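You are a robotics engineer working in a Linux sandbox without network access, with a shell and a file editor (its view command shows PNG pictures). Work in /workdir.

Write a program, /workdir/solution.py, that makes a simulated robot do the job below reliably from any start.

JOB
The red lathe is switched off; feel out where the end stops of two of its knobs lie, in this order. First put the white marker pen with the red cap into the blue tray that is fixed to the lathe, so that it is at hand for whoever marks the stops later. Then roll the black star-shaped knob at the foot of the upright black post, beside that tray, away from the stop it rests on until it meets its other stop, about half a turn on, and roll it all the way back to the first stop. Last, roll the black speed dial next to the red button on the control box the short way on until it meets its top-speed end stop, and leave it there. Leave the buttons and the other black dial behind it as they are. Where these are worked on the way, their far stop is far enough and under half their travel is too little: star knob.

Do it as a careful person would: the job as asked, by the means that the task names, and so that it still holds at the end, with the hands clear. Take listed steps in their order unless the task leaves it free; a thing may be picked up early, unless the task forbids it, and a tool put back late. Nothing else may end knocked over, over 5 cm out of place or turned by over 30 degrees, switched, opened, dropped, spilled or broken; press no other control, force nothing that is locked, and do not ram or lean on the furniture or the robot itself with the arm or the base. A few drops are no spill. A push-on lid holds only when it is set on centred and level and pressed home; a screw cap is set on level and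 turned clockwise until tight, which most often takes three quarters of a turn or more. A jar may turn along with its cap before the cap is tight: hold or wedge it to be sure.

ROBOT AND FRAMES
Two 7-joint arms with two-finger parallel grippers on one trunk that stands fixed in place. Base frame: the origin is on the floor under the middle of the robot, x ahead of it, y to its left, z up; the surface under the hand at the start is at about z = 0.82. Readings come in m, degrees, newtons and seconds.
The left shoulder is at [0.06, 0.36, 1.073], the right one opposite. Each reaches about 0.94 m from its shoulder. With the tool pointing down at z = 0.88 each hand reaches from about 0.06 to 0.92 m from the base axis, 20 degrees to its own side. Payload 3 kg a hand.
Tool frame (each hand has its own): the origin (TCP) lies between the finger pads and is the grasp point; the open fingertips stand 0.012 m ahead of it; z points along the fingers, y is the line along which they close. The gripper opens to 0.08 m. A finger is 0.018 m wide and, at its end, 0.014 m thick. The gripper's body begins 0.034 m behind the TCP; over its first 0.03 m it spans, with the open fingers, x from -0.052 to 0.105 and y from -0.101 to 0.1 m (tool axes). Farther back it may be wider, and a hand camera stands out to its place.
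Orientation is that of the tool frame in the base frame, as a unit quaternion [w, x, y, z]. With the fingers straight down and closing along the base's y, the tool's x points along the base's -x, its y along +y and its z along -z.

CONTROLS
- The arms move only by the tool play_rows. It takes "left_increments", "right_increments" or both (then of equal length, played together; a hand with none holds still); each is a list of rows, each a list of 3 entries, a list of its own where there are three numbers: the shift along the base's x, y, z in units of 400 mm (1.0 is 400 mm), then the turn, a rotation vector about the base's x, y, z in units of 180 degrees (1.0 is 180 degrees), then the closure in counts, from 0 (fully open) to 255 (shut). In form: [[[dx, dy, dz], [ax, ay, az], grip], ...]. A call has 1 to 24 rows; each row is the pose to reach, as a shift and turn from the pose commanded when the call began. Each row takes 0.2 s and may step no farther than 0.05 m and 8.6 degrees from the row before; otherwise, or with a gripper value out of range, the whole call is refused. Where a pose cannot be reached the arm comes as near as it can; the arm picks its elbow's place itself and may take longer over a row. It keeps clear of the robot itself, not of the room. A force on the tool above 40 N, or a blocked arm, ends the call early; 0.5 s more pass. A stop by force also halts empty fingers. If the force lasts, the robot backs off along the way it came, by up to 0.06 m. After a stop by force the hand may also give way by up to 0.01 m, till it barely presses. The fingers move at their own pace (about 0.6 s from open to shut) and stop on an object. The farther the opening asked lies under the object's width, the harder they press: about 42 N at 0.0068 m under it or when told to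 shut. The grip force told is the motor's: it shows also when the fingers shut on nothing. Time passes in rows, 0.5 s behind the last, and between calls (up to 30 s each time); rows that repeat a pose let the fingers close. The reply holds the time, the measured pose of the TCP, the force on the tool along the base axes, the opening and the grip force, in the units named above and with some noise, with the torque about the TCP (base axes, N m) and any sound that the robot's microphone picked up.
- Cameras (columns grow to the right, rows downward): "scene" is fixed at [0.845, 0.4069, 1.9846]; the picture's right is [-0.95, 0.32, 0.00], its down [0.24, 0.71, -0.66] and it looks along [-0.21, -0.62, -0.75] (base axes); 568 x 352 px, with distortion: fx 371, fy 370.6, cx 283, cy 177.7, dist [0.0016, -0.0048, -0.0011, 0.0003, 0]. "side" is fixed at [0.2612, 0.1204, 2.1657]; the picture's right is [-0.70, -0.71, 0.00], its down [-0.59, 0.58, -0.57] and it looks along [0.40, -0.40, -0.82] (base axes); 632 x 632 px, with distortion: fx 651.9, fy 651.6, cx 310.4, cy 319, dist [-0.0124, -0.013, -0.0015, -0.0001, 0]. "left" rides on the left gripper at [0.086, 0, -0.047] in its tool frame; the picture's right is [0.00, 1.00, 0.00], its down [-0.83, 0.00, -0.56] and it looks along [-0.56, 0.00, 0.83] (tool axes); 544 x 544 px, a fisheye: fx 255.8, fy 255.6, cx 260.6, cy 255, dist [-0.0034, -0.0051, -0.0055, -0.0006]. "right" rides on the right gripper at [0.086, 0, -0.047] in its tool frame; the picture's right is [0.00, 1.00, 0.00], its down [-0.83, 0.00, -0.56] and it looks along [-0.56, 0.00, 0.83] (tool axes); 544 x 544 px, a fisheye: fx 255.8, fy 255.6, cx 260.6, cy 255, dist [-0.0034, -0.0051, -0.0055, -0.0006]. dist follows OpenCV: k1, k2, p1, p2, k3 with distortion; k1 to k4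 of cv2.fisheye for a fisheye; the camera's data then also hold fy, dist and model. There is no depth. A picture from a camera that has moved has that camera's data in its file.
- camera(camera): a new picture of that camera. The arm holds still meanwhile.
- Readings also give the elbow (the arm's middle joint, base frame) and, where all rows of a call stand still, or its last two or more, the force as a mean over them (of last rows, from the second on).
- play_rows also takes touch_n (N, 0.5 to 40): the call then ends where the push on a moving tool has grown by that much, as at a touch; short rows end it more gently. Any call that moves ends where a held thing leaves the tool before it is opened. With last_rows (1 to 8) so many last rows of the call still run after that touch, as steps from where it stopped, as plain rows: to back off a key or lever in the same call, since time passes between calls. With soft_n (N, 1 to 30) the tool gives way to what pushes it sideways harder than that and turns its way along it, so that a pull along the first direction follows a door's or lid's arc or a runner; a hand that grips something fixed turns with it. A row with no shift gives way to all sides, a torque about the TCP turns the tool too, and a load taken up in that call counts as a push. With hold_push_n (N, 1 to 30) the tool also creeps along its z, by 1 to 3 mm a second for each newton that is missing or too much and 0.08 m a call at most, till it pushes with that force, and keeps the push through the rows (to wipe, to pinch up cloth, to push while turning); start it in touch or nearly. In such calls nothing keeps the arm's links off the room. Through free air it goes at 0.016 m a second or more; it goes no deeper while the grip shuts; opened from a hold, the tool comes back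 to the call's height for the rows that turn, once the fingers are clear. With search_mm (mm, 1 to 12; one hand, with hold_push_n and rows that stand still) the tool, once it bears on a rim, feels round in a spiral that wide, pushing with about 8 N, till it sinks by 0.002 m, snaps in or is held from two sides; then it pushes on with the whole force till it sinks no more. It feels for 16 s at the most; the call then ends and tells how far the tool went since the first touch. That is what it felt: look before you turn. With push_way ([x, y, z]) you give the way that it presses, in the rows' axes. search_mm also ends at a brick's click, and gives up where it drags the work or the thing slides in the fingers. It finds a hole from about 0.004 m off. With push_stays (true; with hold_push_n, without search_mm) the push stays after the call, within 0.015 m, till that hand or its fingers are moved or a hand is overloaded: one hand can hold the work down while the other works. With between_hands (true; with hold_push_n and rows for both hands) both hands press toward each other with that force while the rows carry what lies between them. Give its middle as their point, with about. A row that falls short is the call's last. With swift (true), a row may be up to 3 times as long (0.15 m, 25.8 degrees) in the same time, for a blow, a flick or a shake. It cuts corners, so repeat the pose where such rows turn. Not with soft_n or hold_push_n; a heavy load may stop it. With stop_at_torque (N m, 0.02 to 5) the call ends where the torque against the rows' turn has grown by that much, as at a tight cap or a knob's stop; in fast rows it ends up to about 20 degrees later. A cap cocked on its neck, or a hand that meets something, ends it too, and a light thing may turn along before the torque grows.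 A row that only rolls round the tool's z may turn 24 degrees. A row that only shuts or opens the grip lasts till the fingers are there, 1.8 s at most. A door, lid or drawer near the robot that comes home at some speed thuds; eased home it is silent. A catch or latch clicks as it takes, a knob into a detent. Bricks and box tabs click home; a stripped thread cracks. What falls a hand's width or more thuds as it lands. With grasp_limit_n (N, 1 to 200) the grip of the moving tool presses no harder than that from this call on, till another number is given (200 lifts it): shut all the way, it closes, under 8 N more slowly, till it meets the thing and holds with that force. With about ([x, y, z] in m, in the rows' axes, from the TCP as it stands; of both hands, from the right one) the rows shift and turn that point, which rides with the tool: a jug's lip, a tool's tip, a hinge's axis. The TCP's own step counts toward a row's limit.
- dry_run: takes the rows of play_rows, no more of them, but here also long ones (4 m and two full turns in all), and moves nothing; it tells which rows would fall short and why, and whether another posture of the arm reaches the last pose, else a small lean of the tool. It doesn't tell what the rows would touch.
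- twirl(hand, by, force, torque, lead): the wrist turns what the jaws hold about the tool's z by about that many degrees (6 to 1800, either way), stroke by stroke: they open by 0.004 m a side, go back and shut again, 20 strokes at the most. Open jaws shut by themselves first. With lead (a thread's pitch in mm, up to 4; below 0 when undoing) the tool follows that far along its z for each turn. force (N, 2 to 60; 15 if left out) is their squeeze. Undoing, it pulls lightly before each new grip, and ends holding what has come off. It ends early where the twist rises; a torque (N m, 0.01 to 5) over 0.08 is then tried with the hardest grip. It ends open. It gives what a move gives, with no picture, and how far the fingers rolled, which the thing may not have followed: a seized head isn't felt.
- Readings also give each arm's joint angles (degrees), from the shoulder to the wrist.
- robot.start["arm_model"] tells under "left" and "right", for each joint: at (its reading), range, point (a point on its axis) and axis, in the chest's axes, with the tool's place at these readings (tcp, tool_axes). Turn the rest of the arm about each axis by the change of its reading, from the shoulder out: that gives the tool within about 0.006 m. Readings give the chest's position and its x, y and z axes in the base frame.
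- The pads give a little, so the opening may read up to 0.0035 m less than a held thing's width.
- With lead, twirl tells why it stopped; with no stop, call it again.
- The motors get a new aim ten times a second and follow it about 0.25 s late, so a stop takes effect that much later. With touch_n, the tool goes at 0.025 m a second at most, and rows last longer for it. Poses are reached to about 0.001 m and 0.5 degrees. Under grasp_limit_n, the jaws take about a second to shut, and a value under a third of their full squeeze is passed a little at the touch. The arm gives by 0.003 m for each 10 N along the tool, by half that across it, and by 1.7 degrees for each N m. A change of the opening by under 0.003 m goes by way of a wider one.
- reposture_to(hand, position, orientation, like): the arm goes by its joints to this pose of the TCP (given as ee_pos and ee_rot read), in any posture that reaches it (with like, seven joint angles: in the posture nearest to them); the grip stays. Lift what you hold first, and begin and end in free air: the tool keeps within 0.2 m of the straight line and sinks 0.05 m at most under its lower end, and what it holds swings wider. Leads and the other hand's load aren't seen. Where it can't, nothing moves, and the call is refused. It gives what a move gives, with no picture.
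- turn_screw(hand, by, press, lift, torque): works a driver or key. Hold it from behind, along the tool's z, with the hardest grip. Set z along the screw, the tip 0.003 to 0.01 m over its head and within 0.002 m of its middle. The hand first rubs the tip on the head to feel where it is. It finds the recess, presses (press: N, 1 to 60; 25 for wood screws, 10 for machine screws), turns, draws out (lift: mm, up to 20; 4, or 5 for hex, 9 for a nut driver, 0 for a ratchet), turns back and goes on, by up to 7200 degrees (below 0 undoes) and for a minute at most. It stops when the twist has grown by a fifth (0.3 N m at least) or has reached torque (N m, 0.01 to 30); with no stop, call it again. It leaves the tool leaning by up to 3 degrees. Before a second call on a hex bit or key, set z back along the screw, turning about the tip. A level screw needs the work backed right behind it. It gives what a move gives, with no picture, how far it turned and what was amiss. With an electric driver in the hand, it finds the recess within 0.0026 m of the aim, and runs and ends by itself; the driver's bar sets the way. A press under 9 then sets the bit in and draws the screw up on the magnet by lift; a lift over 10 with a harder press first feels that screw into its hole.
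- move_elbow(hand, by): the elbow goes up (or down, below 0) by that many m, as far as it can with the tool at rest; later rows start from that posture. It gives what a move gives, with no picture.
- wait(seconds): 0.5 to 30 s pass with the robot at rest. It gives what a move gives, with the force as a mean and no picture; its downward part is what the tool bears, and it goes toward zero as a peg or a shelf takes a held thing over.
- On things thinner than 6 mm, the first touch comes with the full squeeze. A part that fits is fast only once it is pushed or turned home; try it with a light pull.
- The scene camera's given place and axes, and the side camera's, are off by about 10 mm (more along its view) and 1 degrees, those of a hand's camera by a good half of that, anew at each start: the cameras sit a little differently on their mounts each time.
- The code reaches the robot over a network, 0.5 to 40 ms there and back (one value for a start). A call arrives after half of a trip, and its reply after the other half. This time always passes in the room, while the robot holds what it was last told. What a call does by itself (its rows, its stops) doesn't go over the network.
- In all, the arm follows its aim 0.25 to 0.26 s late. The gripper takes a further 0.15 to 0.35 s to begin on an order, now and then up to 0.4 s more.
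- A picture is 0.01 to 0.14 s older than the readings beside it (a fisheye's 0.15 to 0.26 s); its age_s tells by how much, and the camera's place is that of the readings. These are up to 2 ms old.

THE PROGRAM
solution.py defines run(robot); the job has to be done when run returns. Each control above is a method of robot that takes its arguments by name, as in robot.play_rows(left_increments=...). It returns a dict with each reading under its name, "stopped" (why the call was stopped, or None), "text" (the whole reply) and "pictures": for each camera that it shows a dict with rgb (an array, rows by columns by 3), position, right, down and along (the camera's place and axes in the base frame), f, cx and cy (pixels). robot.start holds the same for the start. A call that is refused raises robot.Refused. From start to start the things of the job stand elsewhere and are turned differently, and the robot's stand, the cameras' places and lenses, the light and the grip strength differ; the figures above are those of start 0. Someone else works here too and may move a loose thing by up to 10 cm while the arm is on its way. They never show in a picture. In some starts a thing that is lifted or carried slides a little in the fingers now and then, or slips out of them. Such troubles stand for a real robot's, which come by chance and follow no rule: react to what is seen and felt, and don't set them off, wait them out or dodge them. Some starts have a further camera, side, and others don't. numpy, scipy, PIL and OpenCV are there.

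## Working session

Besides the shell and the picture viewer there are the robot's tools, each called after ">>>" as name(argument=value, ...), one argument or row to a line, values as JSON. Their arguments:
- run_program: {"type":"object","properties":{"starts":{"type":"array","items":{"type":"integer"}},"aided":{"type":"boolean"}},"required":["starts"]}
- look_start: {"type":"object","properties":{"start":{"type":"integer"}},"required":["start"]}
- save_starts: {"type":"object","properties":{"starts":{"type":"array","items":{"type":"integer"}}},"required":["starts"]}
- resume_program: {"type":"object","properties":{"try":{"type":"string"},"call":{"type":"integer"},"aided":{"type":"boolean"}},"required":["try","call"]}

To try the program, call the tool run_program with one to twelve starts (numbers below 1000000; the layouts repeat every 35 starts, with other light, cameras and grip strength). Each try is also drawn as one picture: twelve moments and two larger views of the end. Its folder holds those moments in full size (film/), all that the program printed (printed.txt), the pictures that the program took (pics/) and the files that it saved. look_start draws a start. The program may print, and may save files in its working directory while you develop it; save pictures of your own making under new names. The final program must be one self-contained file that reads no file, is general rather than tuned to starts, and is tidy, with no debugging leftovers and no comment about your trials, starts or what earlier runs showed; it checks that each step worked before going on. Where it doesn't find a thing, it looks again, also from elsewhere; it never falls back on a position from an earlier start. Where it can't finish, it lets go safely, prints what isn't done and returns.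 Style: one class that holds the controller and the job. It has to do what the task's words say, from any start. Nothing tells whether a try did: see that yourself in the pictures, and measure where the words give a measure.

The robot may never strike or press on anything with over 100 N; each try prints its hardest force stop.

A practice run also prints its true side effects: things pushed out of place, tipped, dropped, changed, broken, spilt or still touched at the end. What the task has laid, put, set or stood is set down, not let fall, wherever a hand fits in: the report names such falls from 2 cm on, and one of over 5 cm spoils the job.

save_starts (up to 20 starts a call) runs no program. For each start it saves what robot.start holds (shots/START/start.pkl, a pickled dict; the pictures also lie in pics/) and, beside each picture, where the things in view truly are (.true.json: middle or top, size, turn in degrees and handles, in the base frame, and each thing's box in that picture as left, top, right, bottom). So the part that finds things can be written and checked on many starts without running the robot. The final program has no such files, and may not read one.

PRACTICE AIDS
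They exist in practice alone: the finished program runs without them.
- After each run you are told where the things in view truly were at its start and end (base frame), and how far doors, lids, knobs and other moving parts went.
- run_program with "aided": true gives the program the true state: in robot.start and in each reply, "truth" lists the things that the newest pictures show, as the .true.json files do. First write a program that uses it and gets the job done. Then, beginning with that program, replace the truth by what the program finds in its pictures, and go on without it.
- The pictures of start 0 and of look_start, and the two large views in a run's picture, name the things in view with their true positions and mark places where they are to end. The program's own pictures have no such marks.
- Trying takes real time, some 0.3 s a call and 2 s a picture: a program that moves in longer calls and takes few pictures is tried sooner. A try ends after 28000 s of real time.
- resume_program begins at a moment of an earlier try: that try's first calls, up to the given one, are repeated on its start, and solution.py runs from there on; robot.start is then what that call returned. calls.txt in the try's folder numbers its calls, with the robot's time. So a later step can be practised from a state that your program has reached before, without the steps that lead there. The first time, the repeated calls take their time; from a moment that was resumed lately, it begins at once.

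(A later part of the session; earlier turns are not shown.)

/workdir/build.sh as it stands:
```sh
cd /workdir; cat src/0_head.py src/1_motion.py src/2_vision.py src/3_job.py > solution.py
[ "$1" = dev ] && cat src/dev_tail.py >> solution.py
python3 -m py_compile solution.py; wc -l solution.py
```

```bash
cd /workdir && sh build.sh && wc -l solution.py && awk 'length>120' solution.py && cat solution.py | sed -n 1,420p
```

```text
974 solution.py
974 solution.py
"""Puts the marker pen into the lathe's tray, then feels out the end stops of two knobs.

The right arm does the work and its hand camera finds everything. Lengths are in
metres and angles in degrees. Lathe axes: x away from the operator, y along the bed
toward the tailstock, z up.
"""
import cv2
import numpy as np
from scipy.optimize import least_squares
from scipy.spatial.transform import Rotation

X, Y, Z = np.eye(3)

BENCH_Z = 0.82
FULL_OPENING = 0.08
FINGERTIP = 0.012
FINGER_HALF_WIDTH = 0.009
FINGER_THICKNESS = 0.014
HAND_BOX = ((-0.052, -0.1, -0.2), (0.11, 0.1, -0.034))
ARM_GIVE = 0.00015
STRAIN_LIMIT = 10.0

# The pen, along its axis from its middle; the cap is at the positive end.
PEN_HALF = 0.0675
PEN_RADIUS = 0.0084
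PEN_CAP_RADIUS = 0.009
PEN_BARREL = (-0.0598, 0.0202)

# Grasps of the pen in the order they are tried: places along it, and the hand's lean along it and tilt about it.
PEN_GRASPS = (0, 0, 0.022, -0.022, 0.05, -0.05)
PEN_SLANTS = ((0, 0), (10, 0), (20, 0), (0, 10), (0, -10), (20, 10), (20, -10))
PEN_OPENING = 0.03

# The lathe's parts in its own axes, from the middle of the tray's floor.
TRAY_OVER_BENCH = 0.148
TRAY_HALF = np.array([0.056, 0.0735])
TRAY_DEPTH = 0.027
TRAY_TAPER = 0.008
TRAY_CORNER = 0.012
TRAY_DIAGONAL = 122.0
RED_BUTTON = np.array([0.121, -0.302, 0.2485])
DIAL_TOP = np.array([0.125, -0.347, 0.2573])
DIAL_CAP_RADIUS = 0.010
DIAL_WIDTH = 0.0256
DIAL_LAST_MARK = 135.0
KNOB_FACE = np.array([0.041, -0.176, 0.030])
KNOB_HEADING = 30.0
KNOB_WIDTH = 0.0316
KNOB_SPAN = 0.0378
KNOB_GRIP = 32.0
KNOB_TRAVEL = 180.0
KNOB_STIFF = 30.0
# The corners of one of the star's four lobes, as angle and radius.
KNOB_LOBE = ((-33.0, 0.0096), (-9.0, 0.0183), (9.0, 0.0183), (33.0, 0.0096))
# Room that the hand keeps out of: from x on, from y to y, and up to z.
KEEP_OUT = {"workpiece": (0.135, -1, 1, 1), "chuck": (0.06, -1, -0.085, 1), "post": (0.02, -1, -0.13, 1),
            "bed": (0.02, -1, 1, 0), "tray": (-0.066, -0.085, 0.085, TRAY_DEPTH), "wall": (-1, -1, -0.54, 1)}

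# Where the hand goes: offsets, and the heading, pitch and roll of the tool.
TRAY_STATIONS = (((-0.12, -0.12, 0.31), (0, 85, 0)), ((-0.18, -0.05, 0.19), (10, 80, 75)),
                 ((-0.16, -0.12, 0.19), (0, 70, -70)), ((-0.04, -0.02, 0.17), (15, 50, -150)),
                 ((-0.03, 0.03, 0.14), (20, 65, -80)))
BENCH_STATIONS = (((-0.03, 0, 0.35), (0, 90, 0)), ((0.13, 0, 0.28), (0, 90, 0)),
                  ((0, 0.13, 0.28), (35, 90, 0)), ((0.03, -0.15, 0.28), (-35, 90, 0)))
DIAL_STATIONS = (((-0.10, 0.02, 0.06), (-5, 30, -150)), ((-0.10, -0.01, 0.045), (-15, 30, -170)),
                 ((-0.05, 0, 0.06), (-10, 40, -150)))
TRAY_APPROACH = np.array([-0.20, -0.08, 0.06])
DIAL_PITCH = 42.0


def unit(vector):
    return vector / np.maximum(np.linalg.norm(vector, axis=-1, keepdims=True), 1e-12)


def spin(axis, angle):
    """The matrix of a turn about an axis."""
    return cv2.Rodrigues(np.asarray(axis, float) * np.radians(angle))[0]


def level(angle):
    """Level unit vectors with the given headings."""
    angle = np.radians(angle)
    return np.stack([np.cos(angle), np.sin(angle), np.zeros_like(angle)], -1)


def heading_of(vector):
    return np.degrees(np.arctan2(vector[1], vector[0]))


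def aim(heading, pitch, roll):
    """A tool orientation. Pitch 90 points down; with roll 0 the camera is under the hand."""
    return spin(Z, heading) @ spin(Y, pitch + 90) @ spin(Z, roll)


def wrap(angle, period=360.0):
    return (angle + period / 2) % period - period / 2


class LatheJob:
    """The controller of the right arm, its vision, and the job."""

    class Trouble(Exception):
        """A step can't be done or didn't work."""

    def __init__(self, robot):
        self.robot = robot
        self.reading = robot.start
        self.model = {key: np.array(value, float) for key, value in robot.start["arm_model"]["right"].items()}
        self.chest = np.array(robot.start["chest position"], float)
        self.shoulder = self.chest + self.model["point"][0]
        self.pos, self.rot = self.measured()
        self.closure = 0
        self.rng = np.random.default_rng(0)
        self.views = []
        self.matches = []
        self.mount = np.zeros(6)
        self.bench_z = BENCH_Z
        self.tray = None
        self.yaw = 0.0
        self.pen_rest = None
        self.knob_hold = None

    # ------------------------------------------------------------------ readings

    def measured(self):
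        w, x, y, z = self.reading["right_ee_rot"]
        return np.array(self.reading["right_ee_pos"], float), Rotation.from_quat([x, y, z, w]).as_matrix()

    def joints(self):
        return np.array(self.reading["right_joint angles"], float)

    def opening(self):
        return self.reading["right_opening"]

    def rest(self):
        """Lets the arm settle; returns the mean force on the tool."""
        self.reading = self.robot.wait(seconds=0.5)
        return np.array(self.reading.get("right_mean force", self.reading["right_force"]))

    # ------------------------------------------------------------------ postures

    def chain(self, joints):
        """The tool's position and axes and the elbow's position at these joint angles."""
        model, turn, shift, elbow = self.model, np.eye(3), self.chest, None
        for index, point in enumerate(model["point"]):
            if index == 3:
                elbow = turn @ point + shift
            step = spin(model["axis"][index], joints[index] - model["at"][index])
            shift = shift + turn @ (point - step @ point)
            turn = turn @ step
        return turn @ model["tcp"] + shift, turn @ model["tool_axes"].T, elbow

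    def posture(self, pos, rot, seed):
        """Joint angles for a pose, and their strain (0 is comfortable).

        The elbow is kept on the inner side of the shoulder, where the room is free.
        """
        low, high = self.model["range"].T
        margin = np.array([15, 15, 15, 8, 15, 15, 15])

        def misfit(joints):
            tool, axes, elbow = self.chain(joints)
            inward = elbow[1] - self.shoulder[1]
            return np.concatenate([
                (tool - pos) * 1000, cv2.Rodrigues(axes @ rot.T)[0].ravel() * 300,
                [(inward - np.clip(inward, 0.07, 0.22)) * 30, max(0.0, 10 - joints[1]) * 0.2,
                 max(0.0, 45 - joints[3]) * 0.2],
                np.maximum(0, margin - np.minimum(joints - low, high - joints)) * 0.3,
                (joints - seed) * 0.001])

        fit = least_squares(misfit, np.clip(seed, low + 1, high - 1), bounds=(low, high), x_scale=50,
                            ftol=1e-3, max_nfev=60)
        return fit.x, fit.cost

    def best_posture(self, pos, rot, wrist_over=False):
        """The easiest posture for a pose, with the wrist under the tool's axis or over it."""
        found = []
        for shoulder in ([40, 25, -40], [110, 30, -90]):
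            seed = np.array(shoulder + [110, 135 if wrist_over else 15, 45, 0], float)
            rest = self.chain(seed)[1].T @ rot
            seed[6] = wrap(np.degrees(np.arctan2(rest[1, 0] - rest[0, 1], rest[0, 0] + rest[1, 1])) + 45) - 45
            for other_way in (0, -np.sign(seed[6] + 45) * 360)[:1 + (abs(seed[6] + 45) > 110)]:
                joints, strain = self.posture(pos, rot, seed + np.eye(7)[6] * other_way)
                if (abs(joints[4]) > 100) != wrist_over and joints[5] < 0:
                    strain += 2 * STRAIN_LIMIT
                found.append((strain + 0.002 * np.abs(joints - self.joints()).max(), joints))
        strain, joints = min(found, key=lambda entry: entry[0])
        return joints, strain

    def is_safe_swing(self, start, end):
        """Whether turning the joints evenly keeps the elbow in and the tool near a straight line."""
        poses = [self.chain(start + (end - start) * share) for share in np.linspace(0, 1, 15)]
        tools, elbows = np.array([pose[0] for pose in poses]), np.array([pose[2] for pose in poses])
        way = unit(tools[-1] - tools[0])
        along = np.clip((tools - tools[0]) @ way, 0, np.linalg.norm(tools[-1] - tools[0]))
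        stray = np.linalg.norm(tools - tools[0] - along[:, None] * way, axis=1).max()
        return (stray < 0.08 and tools[:, 2].min() > min(tools[0, 2], tools[-1, 2]) - 0.025
                and elbows[:, 1].min() > min(elbows[0, 1], self.shoulder[1]) - 0.015)

    # ------------------------------------------------------------------ motion

    def travel(self, pos, rot, wrist_over=False):
        """Goes through free air by the joints, so that the posture is the planned one."""
        joints, strain = self.best_posture(pos, rot, wrist_over)
        if strain > STRAIN_LIMIT:
            raise self.Trouble(f"the place {np.round(pos, 3)} is out of reach")
        self.swing(np.array(pos, float), rot, joints)

    def swing(self, pos, rot, joints, splits=3):
        start = self.joints()
        if not self.is_safe_swing(start, joints):
            if splits == 0:
                raise self.Trouble("there is no safe way for the arm")
            halfway = (start + joints) / 2
            via_pos, via_rot = (self.pos + pos) / 2, self.chain(halfway)[1]
            self.swing(via_pos, via_rot, self.posture(via_pos, via_rot, halfway)[0], splits - 1)
            self.swing(pos, rot, joints, splits - 1)
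            return
        x, y, z, w = Rotation.from_matrix(rot).as_quat().tolist()
        self.reading = self.robot.reposture_to(hand="right", position=pos.tolist(), orientation=[w, x, y, z],
                                               like=joints.tolist())
        self.pos, self.rot = pos, rot
        if self.reading["stopped"]:
            self.pos, self.rot = self.measured()
            raise self.Trouble(self.reading["stopped"])

    def line(self, pos=None, rot=None, step=0.02, turn=5.0, hold=0, **options):
        """Moves the tool in a straight line; returns whether it went all the way."""
        start_pos, start_rot = self.pos, self.rot
        shift = np.zeros(3) if pos is None else pos - start_pos
        twist = np.zeros(3) if rot is None else Rotation.from_matrix(rot @ start_rot.T).as_rotvec()
        count = int(np.ceil(max(np.linalg.norm(shift) / step, np.degrees(np.linalg.norm(twist)) / turn, 0.5)))
        shares = np.minimum(np.arange(1, count + hold + 1) / count, 1.0)
        done = 0.0
        for first in range(0, len(shares), 24):
            part = shares[first:first + 24]
            rows = [[(shift * share / 0.4).tolist(), (twist * share / np.pi).tolist(), self.closure]
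                    for share in part - done]
            self.reading = self.robot.play_rows(right_increments=rows, **options)
            if self.reading["stopped"]:
                self.pos, self.rot = self.measured()
                return False
            done = part[-1]
            self.pos, self.rot = start_pos + shift * done, cv2.Rodrigues(twist * done)[0] @ start_rot
        return True

    def open_to(self, width):
        self.closure = int(round(255 * (1 - width / FULL_OPENING)))
        self.line(hold=3)

    def grip(self, force):
        """Shuts the fingers and returns the width that they hold."""
        self.closure = 255
        self.line(hold=4, grasp_limit_n=force)
        return self.opening()

    def park_left_arm(self):
        shoulder = self.chest + self.robot.start["arm_model"]["left"]["point"][0]
        shift = shoulder + [0.26, -0.06, 0.36] - self.reading["left_ee_pos"]
        count = int(np.clip(np.ceil(np.linalg.norm(shift) / 0.035), 1, 24))
        rows = [[(shift * row / count / 0.4).tolist(), [0, 0, 0], 0] for row in range(1, count + 1)]
        self.reading = self.robot.play_rows(left_increments=rows)

    def on_lathe(self, place):
        return self.tray + spin(Z, self.yaw) @ place


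    # ------------------------------------------------------------------ camera

    def look(self):
        """A view from the hand camera, once the arm has settled."""
        self.rest()
        return self.view_of(self.robot.camera(camera="right")["pictures"]["right"])

    @staticmethod
    def view_of(picture):
        """A picture with its colour maps; they are NaN outside the lens and on the hand's body."""
        rows, columns = np.indices(picture["rgb"].shape[:2])
        across, down = (columns - picture["cx"]) / picture["f"], (rows - picture["cy"]) / picture["f"]
        clear = (np.hypot(across, down) < 1.05) & (down < 0.66 - 0.2 * across ** 2)
        rgb = cv2.GaussianBlur(picture["rgb"].astype(np.float32), (0, 0), 0.6)
        rgb[~clear] = np.nan
        red, green, blue = cv2.split(rgb)
        bright = rgb.max(2) + 20
        axes = Rotation.from_matrix(np.transpose([picture["right"], picture["down"], picture["along"]]))
        return dict(picture, axes=axes.as_matrix(), clear=clear,
                    red=np.clip(np.minimum(red - green, red - 2 * green + blue) / bright / 0.45, 0, 1),
                    blue=np.clip((blue - red) / bright / 0.35, -0.5, 1),
                    pale=np.log((rgb.min(2) + 20) ** 2 / bright), shade=np.log(rgb + 10))

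    def camera_pose(self, view):
        """The camera's true place and axes."""
        return (view["position"] + view["axes"] @ self.mount[3:],
                view["axes"] @ cv2.Rodrigues(self.mount[:3])[0])

    @staticmethod
    def stretch(view, angle):
        """The fisheye's ratio of picture radius to the angle off its axis."""
        return np.polyval([*view["dist"][::-1], 1], angle ** 2)

    def bearings(self, view, pixels):
        """Unit vectors toward pixels, in the camera's axes."""
        flat = (pixels - [view["cx"], view["cy"]]) / [view["f"], view["fy"]]
        angle = radius = np.linalg.norm(flat, axis=-1, keepdims=True)
        for _ in range(4):
            angle = radius / self.stretch(view, angle)
        return np.concatenate([unit(flat) * np.sin(angle), np.cos(angle)], -1)

    def sample(self, view, colour, points):
        """A colour map's values where the points (one row for each guess) are seen."""
        place, axes = self.camera_pose(view)
        local = (points - place).reshape(len(points), -1, 3) @ axes
        radius = np.hypot(local[..., 0], local[..., 1]) + 1e-9
        angle = np.arctan2(radius, local[..., 2])
        scale = angle * self.stretch(view, angle) / radius
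        columns = (local[..., 0] * scale * view["f"] + view["cx"]).astype(np.float32)
        rows = (local[..., 1] * scale * view["fy"] + view["cy"]).astype(np.float32)
        values = cv2.remap(view[colour], columns, rows, cv2.INTER_LINEAR, borderValue=(np.nan,) * 3)
        return values.reshape(points.shape[:-1] + values.shape[2:])

    def contrast(self, view, colour, inside, outside):
        return np.nan_to_num(self.sample(view, colour, inside) - self.sample(view, colour, outside))

    def spots(self, view, colour, least, height, cell):
        """The cells of a level plane in which this colour is seen."""
        place, axes = self.camera_pose(view)
        rays = self.bearings(view, np.argwhere(view[colour] > least)[:, ::-1]) @ axes.T
        rays = rays[rays[:, 2] < -0.3]
        points = place + rays * (height - place[2]) / rays[:, 2:]
        cells = np.unique(np.round(points[:, :2] / cell), axis=0) * cell
        return np.column_stack([cells, np.full(len(cells), height)])

    def calibrate(self, views):
        """Finds how the camera sits on its mount: rays to a feature from two views must meet."""
        sift = cv2.SIFT_create(contrastThreshold=0.015, enable_precise_upscale=True)
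        for view in views:
            keys, marks = sift.detectAndCompute(cv2.cvtColor(view["rgb"], cv2.COLOR_RGB2GRAY),
                                                view["clear"].astype(np.uint8))
            if len(keys) < 20:
                continue
            view["marks"], view["rays"] = marks, self.bearings(view, np.array([key.pt for key in keys]))
            for other in self.views:
                pairs = [(best.queryIdx, best.trainIdx)
                         for best, second in cv2.BFMatcher().knnMatch(marks, other["marks"], k=2)
                         if best.distance < 0.7 * second.distance
                         and view["rays"][best.queryIdx] @ other["rays"][best.trainIdx] < 0.9999]
                if len(pairs) >= 8 and np.linalg.norm(np.subtract(view["position"], other["position"])) > 0.02:
                    self.matches.append((view, other, *np.transpose(pairs)))
            self.views.append(view)

        def misses(mount):
            self.mount, result = mount, [np.zeros(0)]
            for view, other, own, theirs in self.matches:
                (place, axes), (other_place, other_axes) = self.camera_pose(view), self.camera_pose(other)
                ray, other_ray = view["rays"][own] @ axes.T, other["rays"][theirs] @ other_axes.T
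                normal, other_normal = np.cross(other_place - place, [ray, other_ray])
                result.append(view["f"] * (normal * other_ray).sum(1)
                              / np.sqrt((normal ** 2 + other_normal ** 2).sum(1)))
            return np.concatenate(result)

        mount = self.mount
        for gate in (15.0, 3.0, 1.5):
            kept = np.abs(misses(mount)) < gate
            if kept.sum() < 100:
                raise self.Trouble("the pictures have too little in common to calibrate the camera")
            mount = least_squares(lambda trial: misses(trial)[kept], mount, loss="cauchy", f_scale=gate / 6,
                                  x_scale=0.01).x
        self.mount = mount

    # ------------------------------------------------------------------ finding things

    def fit(self, score, guesses, spread):
        """The best parameters and their score, bred from the best guesses in ever finer steps.

        score(parameters, gap) rates each row by contrasts over this gap to each side of an outline.
        """
        def fittest(trials, gap):
            scores = [score(trials[first:first + 2000], gap) for first in range(0, len(trials), 2000)]
            return trials[np.argsort(np.concatenate(scores))[-40:]]

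        elite = fittest(guesses, spread[0])
        for scale in np.geomspace(1, 0.04, 25):
            parent, one, other = elite[self.rng.integers(len(elite), size=(3, 400))]
            children = (parent + (one - other) * self.rng.uniform(0, 0.8, (400, 1))
                        + self.rng.normal(size=parent.shape) * spread * scale * 0.6)
            elite = fittest(np.vstack([elite, children]), max(spread[0] * scale, 0.0013))
        return elite[-1], score(elite[-1:], 0.0025)[0]

    @staticmethod
    def grid(rows, *columns):
        """Each row, continued with each combination of the further columns' values."""
        rest = np.reshape(np.meshgrid(*columns), (len(columns), -1)).T
        return np.hstack([np.repeat(rows, len(rest), 0), np.tile(rest, (len(rows), 1))])

    def tray_score(self, views, poses, gap):
        """How well a tray's outline (x, y, z of the floor, yaw, swell) parts blue from the rest."""
        quarter = np.array([0, 0, 0, 0, 30, 60, 90, 90, 90, 90])
        shares = np.array([[1, .2], [1, .5], [1, .75], *[[1, 1]] * 4, [.75, 1], [.5, 1], [.2, 1]])
        corner = np.column_stack([shares * (TRAY_HALF - TRAY_CORNER), np.full(10, TRAY_DEPTH)])
        mirrors = np.array([[1, 1, 1], [1, -1, 1], [-1, 1, 1], [-1, -1, 1]])[:, None]
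        frames = Rotation.from_euler("z", poses[:, 3:4], degrees=True).as_matrix().transpose(0, 2, 1)
        outward = (level(quarter) * mirrors).reshape(-1, 3) @ frames
        rim = poses[:, None, :3] + (corner * mirrors).reshape(-1, 3) @ frames
        rim += outward * (TRAY_CORNER + poses[:, None, 4:])
        foot = rim - outward * TRAY_TAPER - Z * TRAY_DEPTH
        total = 0.0
        for view in views:
            place = self.camera_pose(view)[0]
            foot_seen = place + (foot - place) * (rim - place)[..., 2:] / (foot - place)[..., 2:]
            edge = rim + outward * np.maximum(0, ((foot_seen - rim) * outward).sum(-1, keepdims=True))
            total += self.contrast(view, "blue", edge - outward * gap, edge + outward * gap).mean(1)
        return total / len(views)

    def pen_cues(self, view, middles, ways, gap):
        """Contrasts that pens with these middles and directions to the cap would show.

        They are, in this order: both sides of the white barrel, the red cap's sides, its seam with
        the barrel, the red plug's seam, and the two ends.
        """
        toward = self.camera_pose(view)[0] - middles
```

```bash
cd /workdir && sed -n 420,1000p solution.py
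```

```text
        toward = self.camera_pose(view)[0] - middles
        sides = unit(np.cross(ways, toward))
        frames = np.stack([ways, sides, np.cross(sides, ways)], 1)

        def points(alongs, acrosses, radius):
            along, across = np.meshgrid(alongs, acrosses)
            local = np.stack([along, across, np.sqrt(np.maximum(0, radius ** 2 - across ** 2))], -1)
            return (middles[:, None] + local.reshape(-1, 3) @ frames).reshape(-1, *local.shape)

        def flanks(colour, alongs, radius):
            inside, outside = (points(alongs, np.array([-half, half]), radius) for half in (radius - gap, radius + gap))
            return np.clip(self.contrast(view, colour, inside, outside), -1, 1).mean(2)

        def seam(along, step):
            inside, outside = (points([place], np.linspace(-0.005, 0.005, 4), PEN_RADIUS)
                               for place in (along + step, along - step))
            return self.contrast(view, "red", inside, outside).mean((1, 2))

        def tip(sign):
            face_seen = np.sign((toward * ways).sum(1, keepdims=True) * sign - PEN_HALF)
            edge = middles + ways * sign * PEN_HALF - frames[:, 2] * face_seen * 0.9 * PEN_RADIUS
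            beyond = unit(ways * sign - frames[:, 2] * face_seen) * gap
            return self.contrast(view, "red", (edge - beyond)[:, None], (edge + beyond)[:, None])[:, 0]

        plug, collar = PEN_BARREL
        barrel = flanks("pale", np.linspace(plug + 0.004, collar - 0.006, 9), PEN_RADIUS)
        cap = flanks("red", np.linspace(collar + 0.004, PEN_HALF - 0.008, 5), PEN_CAP_RADIUS)
        return np.column_stack([barrel, cap.mean(1), seam(collar, gap), seam(plug, -gap), (tip(1) + tip(-1)) / 2])

    def search_pen(self, view, floor_z, centre, reach, loose=False):
        """The best pen within reach of a centre: its middle, the direction to its cap, its score.

        It lies on a level floor, or if loose, maybe aslant on something over that floor.
        """
        def ways(poses):
            slope = np.radians(poses[:, 4:])
            return level(poses[:, 3]) * np.cos(slope) + Z * np.sin(slope)

        def score(poses, gap):
            cues = self.pen_cues(view, poses[:, :3], ways(poses), gap)
            return (2 * cues.mean(1) + cues[:, :4].min(1)) / 3

        guesses = self.grid(self.spots(view, "red", 0.5, floor_z + PEN_RADIUS, 0.007), np.arange(0, 360, 8), [0])
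        guesses[:, :3] -= ways(guesses) * (PEN_BARREL[1] + PEN_HALF) / 2
        guesses = guesses[np.linalg.norm((guesses[:, :3] - centre)[:, :2], axis=1) < reach]
        if len(guesses) == 0:
            return centre, X, 0.0
        pose, merit = self.fit(score, guesses, [0.005, 0.005, 0.01 * loose, 5, 8 * loose])
        return pose[:3], ways(pose[None])[0], merit

    def pen_in_hand(self, view):
        """The held pen's middle and direction in tool axes, and the score."""
        pos, rot = self.measured()

        def in_tool(poses):
            angle = np.radians(poses[:, 2:])
            ways = X * np.cos(angle) + Z * np.sin(angle)
            return -ways * poses[:, :1] + np.cross(ways, Y) * poses[:, 1:2], ways

        def score(poses, gap):
            middles, ways = in_tool(poses)
            return self.pen_cues(view, pos + middles @ rot.T, ways @ rot.T, gap).mean(1)

        alongs = np.arange(-0.06, 0.061, 0.003)[:, None]
        guesses = self.grid(alongs, np.linspace(-0.012, 0.012, 9), np.arange(0, 360, 4))
        pose, merit = self.fit(score, guesses, [0.004, 0.003, 4])
        middles, ways = in_tool(pose[None])
        return middles[0], ways[0], merit

    def disc_score(self, views, colour, discs, gap):
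        """How well level discs (x, y, z, radius) part this colour from the rest."""
        outward, gap = level(np.arange(0, 360, 15)), min(gap, 0.003)
        rim = discs[:, None, :3] + outward * discs[:, None, 3:]
        return np.mean([self.contrast(view, colour, rim - outward * gap, rim + outward * gap).mean(1)
                        for view in views], 0)

    def pointer_angle(self, views, dial):
        """Where the dial's white line crosses the dark rim round its cap, clockwise from the lathe's x."""
        angles = np.arange(360.0)
        radii = DIAL_CAP_RADIUS + np.linspace(-0.0005, 0.0017, 8)[:, None]
        spokes, *beside = (dial + level(self.yaw - angles + turn)[:, None] * radii for turn in (0, -14, 14))
        ridge = sum(np.min([self.contrast(view, "pale", spokes, side) for side in beside], 0).mean(1)
                    for view in views)
        return angles[np.argmax(ridge)]

    def knob_score(self, views, poses, gap):
        """How well the edges of a star (x, y, z of its face, lobe angle) lie on edges in the views."""
        axis = level(self.yaw + KNOB_HEADING)
        face = np.array([np.cross(axis, Z), Z, np.zeros(3)])
        corners = np.array([level(angle + lobe) * radius for lobe in (0, 90, 180, 270) for angle, radius in KNOB_LOBE])
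        edges = np.roll(corners, -1, 0) - corners
        outline = np.concatenate([corners + edges * share for share in (0.2, 0.5, 0.8)])
        outward = np.tile(unit(np.cross(edges, Z)), (3, 1))
        frames = Rotation.from_euler("z", poses[:, 3:], degrees=True).as_matrix().transpose(0, 2, 1) @ face
        inside = poses[:, None, :3] + (outline - outward * gap * 0.6) @ frames
        outside = poses[:, None, :3] + (outline + outward * gap * 0.6) @ frames
        total = 0.0
        for view in views:
            inner, outer = self.sample(view, "shade", inside), self.sample(view, "shade", outside)
            own = np.median(inner, 1, keepdims=True)
            inner_step, outer_step = (np.tanh(3 * np.linalg.norm(shade - own, axis=-1)) for shade in (inner, outer))
            total += np.nan_to_num(outer_step - inner_step).mean(1)
        return total / len(views)

    # ------------------------------------------------------------------ the lathe

    def lathe_aim(self, heading, pitch, roll):
        return aim(self.yaw + heading, pitch, roll)

    def inspect(self, origin, stations):
        """Views from stations (offset from the origin, aim) that are given in the lathe's axes."""
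        views = []
        for offset, angles in stations:
            self.travel(origin + spin(Z, self.yaw) @ offset, self.lathe_aim(*angles))
            views.append(self.look())
        return views

    def fit_tray(self, views, guesses, spread):
        pose, merit = self.fit(lambda poses, gap: self.tray_score(views, poses, gap), guesses, spread)
        self.tray, self.yaw = pose[:3], pose[3]
        return merit

    def spot_tray(self, view):
        places = self.spots(view, "blue", 0.3, BENCH_Z + TRAY_OVER_BENCH + TRAY_DEPTH, 0.012) - Z * TRAY_DEPTH
        guesses = self.grid(places, np.arange(-30, 31, 10), [0])
        return len(places) > 0 and self.fit_tray([view], guesses, [0.008, 0.008, 0, 4, 0]) > 0.3

    def find_lathe(self):
        """Finds the tray from afar, then calibrates the camera on it and measures it from near by."""
        self.park_left_arm()
        view = self.view_of(self.robot.start["pictures"]["right"])
        for heading in (0, 25, -20, None):
            if self.spot_tray(view):
                views = self.inspect(self.tray, TRAY_STATIONS)
                self.calibrate(views)
                guess = np.array([[*self.tray, self.yaw, 0]])
                if self.fit_tray(views, guess, [0.012, 0.012, 0.012, 3, 0.001]) > 0.6:
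                    self.bench_z = self.tray[2] - TRAY_OVER_BENCH
                    return
            if heading is not None:
                self.travel(np.array([0.55, -0.2, 1.35]), aim(heading, 85, 0))
                view = self.look()
        raise self.Trouble("the blue tray isn't to be seen")

    # ------------------------------------------------------------------ the pen

    def see_pen(self, view, centre, reach):
        """The pen's middle and direction if this view shows it near the centre, else None."""
        found = []
        for floor_z, around, radius in ((self.bench_z, centre, reach), (self.tray[2], self.tray, 0.09),
                                        (self.tray[2] + TRAY_DEPTH, self.tray, 0.09)):
            if np.linalg.norm((around - centre)[:2]) < reach + radius:
                middle, way, merit = self.search_pen(view, floor_z, around, radius)
                found.append((merit + 0.08, middle, way))
                middle, way, merit = self.search_pen(view, floor_z, middle, 0.04, loose=True)
                found.append((merit, middle, way))
        merit, middle, way = max(found, key=lambda entry: entry[0])
        return (middle, way) if merit > 0.55 else None

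    def find_pen(self):
        centre = np.array([0.45, -0.15, self.bench_z])
        for offset, angles in BENCH_STATIONS:
            self.travel(centre + offset, aim(*angles))
            pen = self.see_pen(self.look(), centre, 0.5)
            if pen:
                return pen
        pen = self.see_pen(self.inspect(self.tray, TRAY_STATIONS[-1:])[0], self.tray, 0.3)
        if pen:
            return pen
        raise self.Trouble("the pen isn't to be seen")

    def lies_in_tray(self, middle, way):
        ends = (middle + np.outer([-1, 1], way) * PEN_HALF - self.tray) @ spin(Z, self.yaw)
        return bool(np.all(np.abs(ends[:, :2]) < TRAY_HALF) and np.all(np.abs(ends[:, 2] - 0.012) < 0.018))

    def holds_pen(self):
        return self.closure == 255 and abs(self.opening() - 2 * PEN_RADIUS) < 0.005

    @staticmethod
    def grasp_poses(point, heading, lean, tilt):
        """For a grasp across a lying pen: where to look from, where the fingertips are just down, and the aim."""
        rot = spin(level(heading), tilt) @ aim(heading, 90 + lean, 0)
        lowest = np.abs(rot[2]) @ [FINGER_HALF_WIDTH, PEN_OPENING / 2 + FINGER_THICKNESS, FINGERTIP]
        return point + Z * 0.10 + level(heading) * 0.04, point + Z * (lowest + 0.0005 - PEN_RADIUS), rot

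    def has_room(self, places, rot):
        """Whether the hand's body has room at these places."""
        body = np.reshape(np.meshgrid(*np.linspace(*HAND_BOX, 9).T), (3, -1)).T @ rot.T
        x, y, z = ((np.concatenate([body + place for place in places]) - self.tray) @ spin(Z, self.yaw)).T
        return not any(np.any((x > front) & (y > first) & (y < last) & (z < top))
                       for front, first, last, top in KEEP_OUT.values())

    def grasp_options(self, point, way):
        """Yields the heading, lean and tilt of grasps that have room and are easy, the most upright first."""
        for lean, tilt in PEN_SLANTS:
            options = []
            for heading in (heading_of(way), heading_of(-way)):
                above, down, rot = self.grasp_poses(point, heading, lean, tilt)
                if self.has_room((above, down), rot):
                    options.append((max(self.best_posture(pos, rot)[1] for pos in (above, down)), heading))
            yield from ((heading, lean, tilt) for strain, heading in sorted(options) if strain < STRAIN_LIMIT / 4)

    def hover(self, point, way):
        """Goes over the pen; returns the grasp that the arm could take, or None."""
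        for grasp in self.grasp_options(point, way):
            above, _, rot = self.grasp_poses(point, *grasp)
            try:
                self.travel(above, rot)
                return grasp
            except self.robot.Refused:
                continue
        return None

    def reach_pen(self, middle, way, along):
        """Comes down round the pen, looking again on the way; returns whether the fingers got there."""
        for _ in range(4):
            grasp = self.hover(middle + way * along, way)
            if grasp is None:
                return False
            heading, lean, tilt = grasp
            self.pen_rest = self.pen_rest or (middle, heading)
            self.open_to(PEN_OPENING)
            for tolerance, clearance in ((0.03, 0.035), (0.01, 0.004)):
                pen = self.see_pen(self.look(), middle, 0.15)
                if pen is None:
                    return False
                moved, turned = np.linalg.norm(pen[0] - middle), wrap(heading_of(pen[1]) - heading, 180)
                (middle, way), heading = pen, heading + turned
                if max(moved, np.radians(abs(turned)) * PEN_HALF) > tolerance:
                    self.line(np.append(self.pos[:2], middle[2] + 0.10))
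                    break
                _, pos, rot = self.grasp_poses(middle + way * along, heading, lean, tilt)
                if not self.line(pos + Z * clearance, rot, step=0.004, touch_n=4):
                    return False
            else:
                if not self.line(pos, step=0.001, touch_n=3):
                    self.line(self.pos + Z * 0.001)
                self.pen_hold = (middle - self.pos) @ rot, lean
                return True
        return False

    def pick_pen(self, middle, way, along):
        """Grips the pen this far from its middle and lifts it; returns whether it is then held."""
        if self.reach_pen(middle, way, along):
            self.grip(30)
            if not self.holds_pen():
                self.open_to(PEN_OPENING + 0.005)
        self.line(np.append(self.pos[:2], max(self.pos[2], middle[2] + 0.065)))
        return self.holds_pen()

    def check_hold(self, deepest=np.inf):
        """Sees how the pen sits: its middle in tool axes and its slant in the fingers.

        Returns whether it is about square and centred, and no nearer to the fingertips than given.
        """
        middle, way, merit = self.pen_in_hand(self.look())
        if not self.holds_pen():
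            raise self.Trouble("the pen has left the fingers")
        if merit > 0.35:
            self.pen_hold = middle, wrap(np.degrees(np.arctan2(way[2], way[0])), 180)
        middle, slant = self.pen_hold
        along, _, depth = middle @ spin(Y, -slant)
        return -12 < slant < 27 and abs(along) < 0.028 and depth < deepest

    def pose_to_lay(self, place, heading, tilt):
        """The pose that has the held pen level at a place, with the hand tilted about the pen."""
        middle, slant = self.pen_hold
        rot = spin(level(heading), tilt) @ aim(heading, 90 + np.clip(slant, -10, 25), 0)
        return place - rot @ middle, rot

    def lay_pen(self, pos, rot):
        """Lowers the pen until it rests, lets go and lifts the hand."""
        self.line(np.append(pos[:2], max(self.pos[2], pos[2] + 0.03)), rot)
        self.line(pos + Z * 0.03)
        self.line(pos - Z * 0.004, step=0.002, touch_n=3)
        if self.pos[2] > pos[2] + 0.009:
            self.grip(4)
            self.line(pos, step=0.002, touch_n=5)
        self.open_to(0.028)
        self.line(self.pos + Z * 0.09)

    def carry_pen(self, deepest):
        """Takes the held pen low over the rim and lays it across the tray, or back if it sits badly."""
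        target = self.tray + Z * PEN_CAP_RADIUS, self.yaw + TRAY_DIAGONAL + 180, 12
        if self.check_hold(deepest):
            approach = self.on_lathe(TRAY_APPROACH)
            pos, rot = self.pose_to_lay(*target)
            self.line(self.pos + (approach - self.pos) * [0.3, 0.3, 0.6], step=0.03)
            self.travel(approach, rot)
            self.line(pos + Z * 0.043, step=0.03)
            if self.check_hold():
                self.lay_pen(*self.pose_to_lay(*target))
                return
        self.put_pen_back()

    def put_pen_back(self):
        """Lays the held pen down where it was first seen."""
        place, heading = self.pen_rest
        if np.linalg.norm(self.pos - self.tray) < 0.15:
            self.line(self.on_lathe(TRAY_APPROACH))
        pos, rot = self.pose_to_lay(place, heading, 0)
        self.travel(pos + Z * 0.07, rot)
        self.check_hold()
        self.lay_pen(*self.pose_to_lay(place, heading, 0))

    def stow_pen(self):
        pen, misses = self.find_pen(), 0
        for attempt in range(10):
            if self.pick_pen(*pen, PEN_GRASPS[misses % len(PEN_GRASPS)]):
                misses = 0
                try:
                    self.carry_pen(FINGERTIP - 0.003 if attempt < 2 else np.inf)
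                except self.Trouble:
                    self.rest()
                    if self.holds_pen():
                        raise
                    self.line(self.pos + Z * 0.04)
            else:
                misses += 1
            self.open_to(0.055)
            pen = self.see_pen(self.look(), self.pos, 0.15) or self.find_pen()
            if self.lies_in_tray(*pen):
                print("The pen lies in the tray.")
                return
        raise self.Trouble("the pen couldn't be picked up and kept hold of")

    # ------------------------------------------------------------------ the star knob

    def knob_aim(self, roll):
        return self.lathe_aim(KNOB_HEADING, 0, roll)

    def knob_views(self, face, distance, rolls):
        views = []
        for roll in rolls:
            self.line(face - level(self.yaw + KNOB_HEADING) * distance, self.knob_aim(roll), turn=8)
            views.append(self.look())
        return views

    def fit_knob(self, views, face, spread):
        """The middle of the star's face, the angle of a lobe over the level, and the score."""
        pose, merit = self.fit(lambda poses, gap: self.knob_score(views, poses, gap),
                               self.grid(face[None], np.arange(0, 90, 5)), [spread, spread, spread, 5])
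        return pose[:3], pose[3], merit

    def find_knob(self):
        expected, views = self.on_lathe(KNOB_FACE), []
        for distance in (0.07, 0.05, 0.09):
            views += self.knob_views(expected, distance, (-270, -335, -200))
            self.calibrate(views[-3:])
            face, lobe, merit = self.fit_knob(views, expected, 0.002)
            if merit > 0.35 and np.linalg.norm(face - expected) < 0.008:
                return face, lobe, views
        raise self.Trouble("the star knob isn't to be seen")

    def grip_knob(self, face, lobe):
        """Takes the star with a pad across each of two pairs of lobes."""
        axis = level(self.yaw + KNOB_HEADING)
        self.line(face - axis * 0.06, self.knob_aim(-158 - wrap(lobe - 23, 90)), turn=8)
        self.line(face - axis * 0.025)
        if not self.line(face + axis * 0.002, step=0.01, touch_n=6):
            raise self.Trouble("something is in the way of the star knob")
        if abs(self.grip(KNOB_GRIP) - KNOB_WIDTH) > 0.002:
            raise self.Trouble("the fingers don't sit between the star's lobes")
        self.ease()

    def ease(self):
        """Gives way to the force on the gripped knob."""
        force = self.rest()
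        if np.linalg.norm(force) > 2.5:
            self.line(self.pos + np.clip(force, -10, 10) * ARM_GIVE)

    def roll_knob(self, angle, rate, **options):
        """Rolls clockwise by an angle; returns where the knob then stands, anticlockwise from the first grip.

        Fingers that slip are spread by the lobes, which tells how far the knob has stayed behind.
        """
        centre, first_rot = self.knob_hold
        self.line(rot=self.rot @ spin(Z, angle), turn=rate, **options)
        self.ease()
        seated, spread = np.degrees(np.arccos(np.clip([KNOB_WIDTH, self.opening()], 0, KNOB_SPAN) / KNOB_SPAN))
        slip = max(0.0, seated - spread)
        stands = wrap(-heading_of(first_rot.T @ self.measured()[1][:, 0]) - 90) + 90 + slip * np.sign(angle)
        if slip > 5 or np.linalg.norm(self.pos - centre) > 0.004:
            self.open_to(KNOB_SPAN + 0.007)
            self.line(centre, first_rot @ spin(Z, -stands))
            if self.grip(KNOB_GRIP) < KNOB_WIDTH - 0.002:
                raise self.Trouble("the fingers have lost the star knob")
        return stands

    def stiff_stroke(self, stands, angle, enough):
        """A slow roll, and if the knob doesn't follow enough, a brisk one, in which the fingers hold better."""
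        after = self.roll_knob(angle, 1.5, stop_at_torque=1.1)
        if abs(after - stands) >= enough:
            return after
        return self.roll_knob(23 * np.sign(angle), 24, grasp_limit_n=17)

    def loosen_knob(self, first):
        """Rolls anticlockwise until two strokes running get no farther; returns where that is."""
        stands, stalls = first, 0
        for _ in range(24):
            before, travel = stands, stands - first
            if travel > KNOB_TRAVEL + 20:
                break
            if travel < KNOB_STIFF:
                stands = self.stiff_stroke(stands, -15, 7)
            elif travel < KNOB_TRAVEL - 20:
                stands = self.roll_knob(-min(50, KNOB_TRAVEL - 12 - travel), 6, stop_at_torque=0.7)
            else:
                stands = self.roll_knob(-20, 1, stop_at_torque=0.3)
            stalls = stalls + 1 if stands - before < 1.5 else 0
            if stalls == 2:
                return stands
        raise self.Trouble("the star knob's far stop wasn't felt")

    def tighten_knob(self, stands, first):
        """Rolls back until the knob is on its first stop or a stroke gets no farther."""
        for _ in range(24):
            before, left = stands, stands - first
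            if left > KNOB_STIFF + 5:
                stands = self.roll_knob(min(50, left - KNOB_STIFF), 6, stop_at_torque=0.8)
            else:
                stands = self.stiff_stroke(stands, np.clip(left + 2.5, 2.5, 15), min(7, left - 1))
                if stands - first < 0.2 or before - stands < 1:
                    return
        raise self.Trouble("the star knob's first stop wasn't felt")

    def work_knob(self):
        axis = level(self.yaw + KNOB_HEADING)
        face = self.on_lathe(KNOB_FACE)
        above = face - axis * 0.14 + Z * 0.12, self.lathe_aim(KNOB_HEADING, 5, -250)
        self.inspect(face - axis * 0.16, [((0, 0.05, 0.15), (20, 55, -60))])
        self.travel(*above, wrist_over=True)
        self.travel(face - axis * 0.10, self.knob_aim(-270), wrist_over=True)

        self.open_to(0.055)
        face, lobe, views = self.find_knob()
        at_rest = self.fit_knob(views[:1], face, 0.0005)[1]
        self.grip_knob(face, lobe)
        self.knob_hold = self.pos, self.rot
        first = self.roll_knob(3, 0.5, stop_at_torque=0.3)
        travel = self.loosen_knob(first) - first
        if travel < KNOB_TRAVEL - 25:
            raise self.Trouble(f"the star knob sticks after {travel:.0f} degrees")
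        short = travel
        for attempt in range(3):
            self.tighten_knob(first + short, first)
            self.open_to(0.055)
            self.line(face - axis * 0.07)
            short = wrap(self.fit_knob(self.knob_views(face, 0.07, [-270]), face, 0.0005)[1] - at_rest, 90)
            if abs(short) < 3:
                break
            if attempt == 2:
                raise self.Trouble(f"the star knob stands {short:.0f} degrees off its first stop")
            self.grip_knob(face, lobe + short)
        print(f"The star knob's stops lie {travel:.0f} degrees apart; it is back on the first.")

        self.line(face - axis * 0.10)
        self.travel(*above, wrist_over=True)
        self.travel(face - axis * 0.16 + Z * 0.25, self.lathe_aim(0, 42, -60))

    # ------------------------------------------------------------------ the speed dial

    def find_dial(self):
        """The middle of the silver cap that lies next to the red button, and the views of it."""
        expected, views = self.on_lathe(DIAL_TOP), []
        for shift in ([0, 0, 0], [-0.02, 0.03, 0.02], [-0.02, -0.02, 0.04]):
            views += self.inspect(expected + shift, DIAL_STATIONS)
            self.calibrate(views[-len(DIAL_STATIONS):])
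            places = expected + self.grid(np.linspace(-0.02, 0.02, 17)[:, None], np.linspace(-0.02, 0.02, 17), [0])
            cap, merit = self.fit(lambda discs, gap: self.disc_score(views, "pale", discs, gap),
                                  self.grid(places, [DIAL_CAP_RADIUS]), [0.004, 0.004, 0.004, 0.0004])
            button = cap[:3] + self.on_lathe(RED_BUTTON) - expected
            beside_red = np.nanmean([self.sample(view, "red", button[None, None]) for view in views]) > 0.5
            if merit > 0.6 and beside_red:
                return cap[:3], views
        raise self.Trouble("the speed dial isn't to be seen")

    def stroke_dial(self, dial):
        """One clockwise stroke with a new grip; returns the turn if it met the stop, else None."""
        first, last = self.lathe_aim(10, DIAL_PITCH, 0), self.lathe_aim(-10, DIAL_PITCH, 0)
        if not self.line(dial, first, step=0.005, turn=3, touch_n=5):
            raise self.Trouble("something is in the way of the speed dial")
        if abs(self.grip(25) - DIAL_WIDTH) > 0.003:
            raise self.Trouble("the fingers don't hold the speed dial")
        self.rest()
        turned = None
        if not self.line(rot=last, turn=1.5, stop_at_torque=0.12):
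            turned = heading_of(first[:, 2]) - heading_of(self.rot[:, 2])
            self.grip(10)
            self.line(rot=spin(Z, -2.5) @ self.rot, turn=1)
        self.open_to(DIAL_WIDTH + 0.0075)
        return turned

    def work_dial(self):
        dial, views = self.find_dial()
        before = self.pointer_angle(views, dial)
        clear = dial + spin(Z, self.yaw) @ [-0.12, 0, 0.12]
        for _ in range(2):
            self.travel(clear, self.lathe_aim(0, DIAL_PITCH, -150))
            self.travel(clear, self.lathe_aim(0, DIAL_PITCH, 0))
            self.travel(dial + spin(Z, self.yaw) @ [-0.03, 0, 0.04], self.lathe_aim(10, DIAL_PITCH, 0))
            self.open_to(DIAL_WIDTH + 0.0075)
            self.line(dial + Z * 0.025)
            for _ in range(6):
                turned = self.stroke_dial(dial + Z * 0.0015)
                if turned is not None and turned < 4:
                    break
            self.line(dial + Z * 0.03)
            self.line(clear)
            self.open_to(FULL_OPENING)
            self.travel(clear, self.lathe_aim(0, DIAL_PITCH, -150))
            after = self.pointer_angle(self.inspect(dial, DIAL_STATIONS), dial)
            if abs(after - DIAL_LAST_MARK) < 10:
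                print(f"The speed dial met its top-speed stop after {after - before:.0f} degrees.")
                return
        raise self.Trouble("the speed dial's pointer isn't on the last mark")

    # ------------------------------------------------------------------ the job

    def finish(self):
        """Makes sure that the pen is still in the tray, and takes the hand away."""
        away = self.on_lathe([-0.2, -0.2, 0.33]), self.lathe_aim(0, 45, -120)
        self.travel(*away)
        pen = self.see_pen(self.inspect(self.tray, TRAY_STATIONS[-1:])[0], self.tray, 0.1)
        if not (pen and self.lies_in_tray(*pen)):
            self.stow_pen()
        self.travel(*away)

    def let_go(self):
        """Sets down what is held, opens the fingers a little and draws the hand back."""
        try:
            if self.holds_pen():
                self.put_pen_back()
            else:
                self.open_to(min(self.opening() + 0.008, FULL_OPENING))
                self.line(self.pos - self.rot[:, 2] * 0.08)
        except (self.Trouble, self.robot.Refused) as trouble:
            print(f"The hand couldn't be drawn clear: {trouble}")

    def run(self):
        steps = [("finding the lathe", self.find_lathe), ("the pen into the tray", self.stow_pen),
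                 ("the star knob there and back", self.work_knob), ("the speed dial to its stop", self.work_dial),
                 ("the last check", self.finish)]
        for index, (_, step) in enumerate(steps):
            try:
                step()
            except (self.Trouble, self.robot.Refused) as trouble:
                self.let_go()
                print(f"Not done: {', '.join(name for name, _ in steps[index:])} ({trouble}).")
                return
        print("The job is done.")


def run(robot):
    LatheJob(robot).run()
```

```bash
cd /workdir && python3 - <<'E'
import re
s=open('src/1_motion.py').read()
print(repr(s[-200:]))
s2=open('src/2_vision.py').read()
print(repr(s2[:120]))
h=open('src/0_head.py').read()
print('pen_rest' in h, 'pen_rest' in s)
t=open('solution.py').read()
for n in re.findall(r'^([A-Z_]+) =',t,re.M)+re.findall(r'def (\w+)',t):
    if len(re.findall(r'\b'+n+r'\b',t))<2: print('unused',n)
E
cat build.sh; python3 -m pyflakes solution.py 2>&1 | head
```

```text
', [0, 0, 0], 0] for row in range(1, count + 1)]\n        self.reading = self.robot.play_rows(left_increments=rows)\n\n    def on_lathe(self, place):\n        return self.tray + spin(Z, self.yaw) @ place\n\n'
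'\n    # ------------------------------------------------------------------ camera\n\n    def look(self):\n        """A view '
False True
unused __init__
cd /workdir; cat src/0_head.py src/1_motion.py src/2_vision.py src/3_job.py > solution.py
[ "$1" = dev ] && cat src/dev_tail.py >> solution.py
python3 -m py_compile solution.py; wc -l solution.py
python3.13: No module named pyflakes
```

```bash
cd /workdir && python3 - <<'E'
s=open('src/1_motion.py').read()
s=s.rstrip('\n')+'\n'
s=s.replace("        self.pen_rest = None\n","        self.pen_rest = None\n        self.pen_hold = None\n")
open('src/1_motion.py','w').write(s)
E
sh build.sh; grep -n "pen_hold = None" solution.py; sed -n 250,260p solution.py; md5sum solution.py
```

```text
974 solution.py
121:        self.pen_hold = None
        self.line(hold=3)

    def grip(self, force):
        """Shuts the fingers and returns the width that they hold."""
        self.closure = 255
        self.line(hold=4, grasp_limit_n=force)
        return self.opening()

    def park_left_arm(self):
        shoulder = self.chest + self.robot.start["arm_model"]["left"]["point"][0]
        shift = shoulder + [0.26, -0.06, 0.36] - self.reading["left_ee_pos"]
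a631c2852cffd8cd189fd5f1dd4c43ab  solution.py
```

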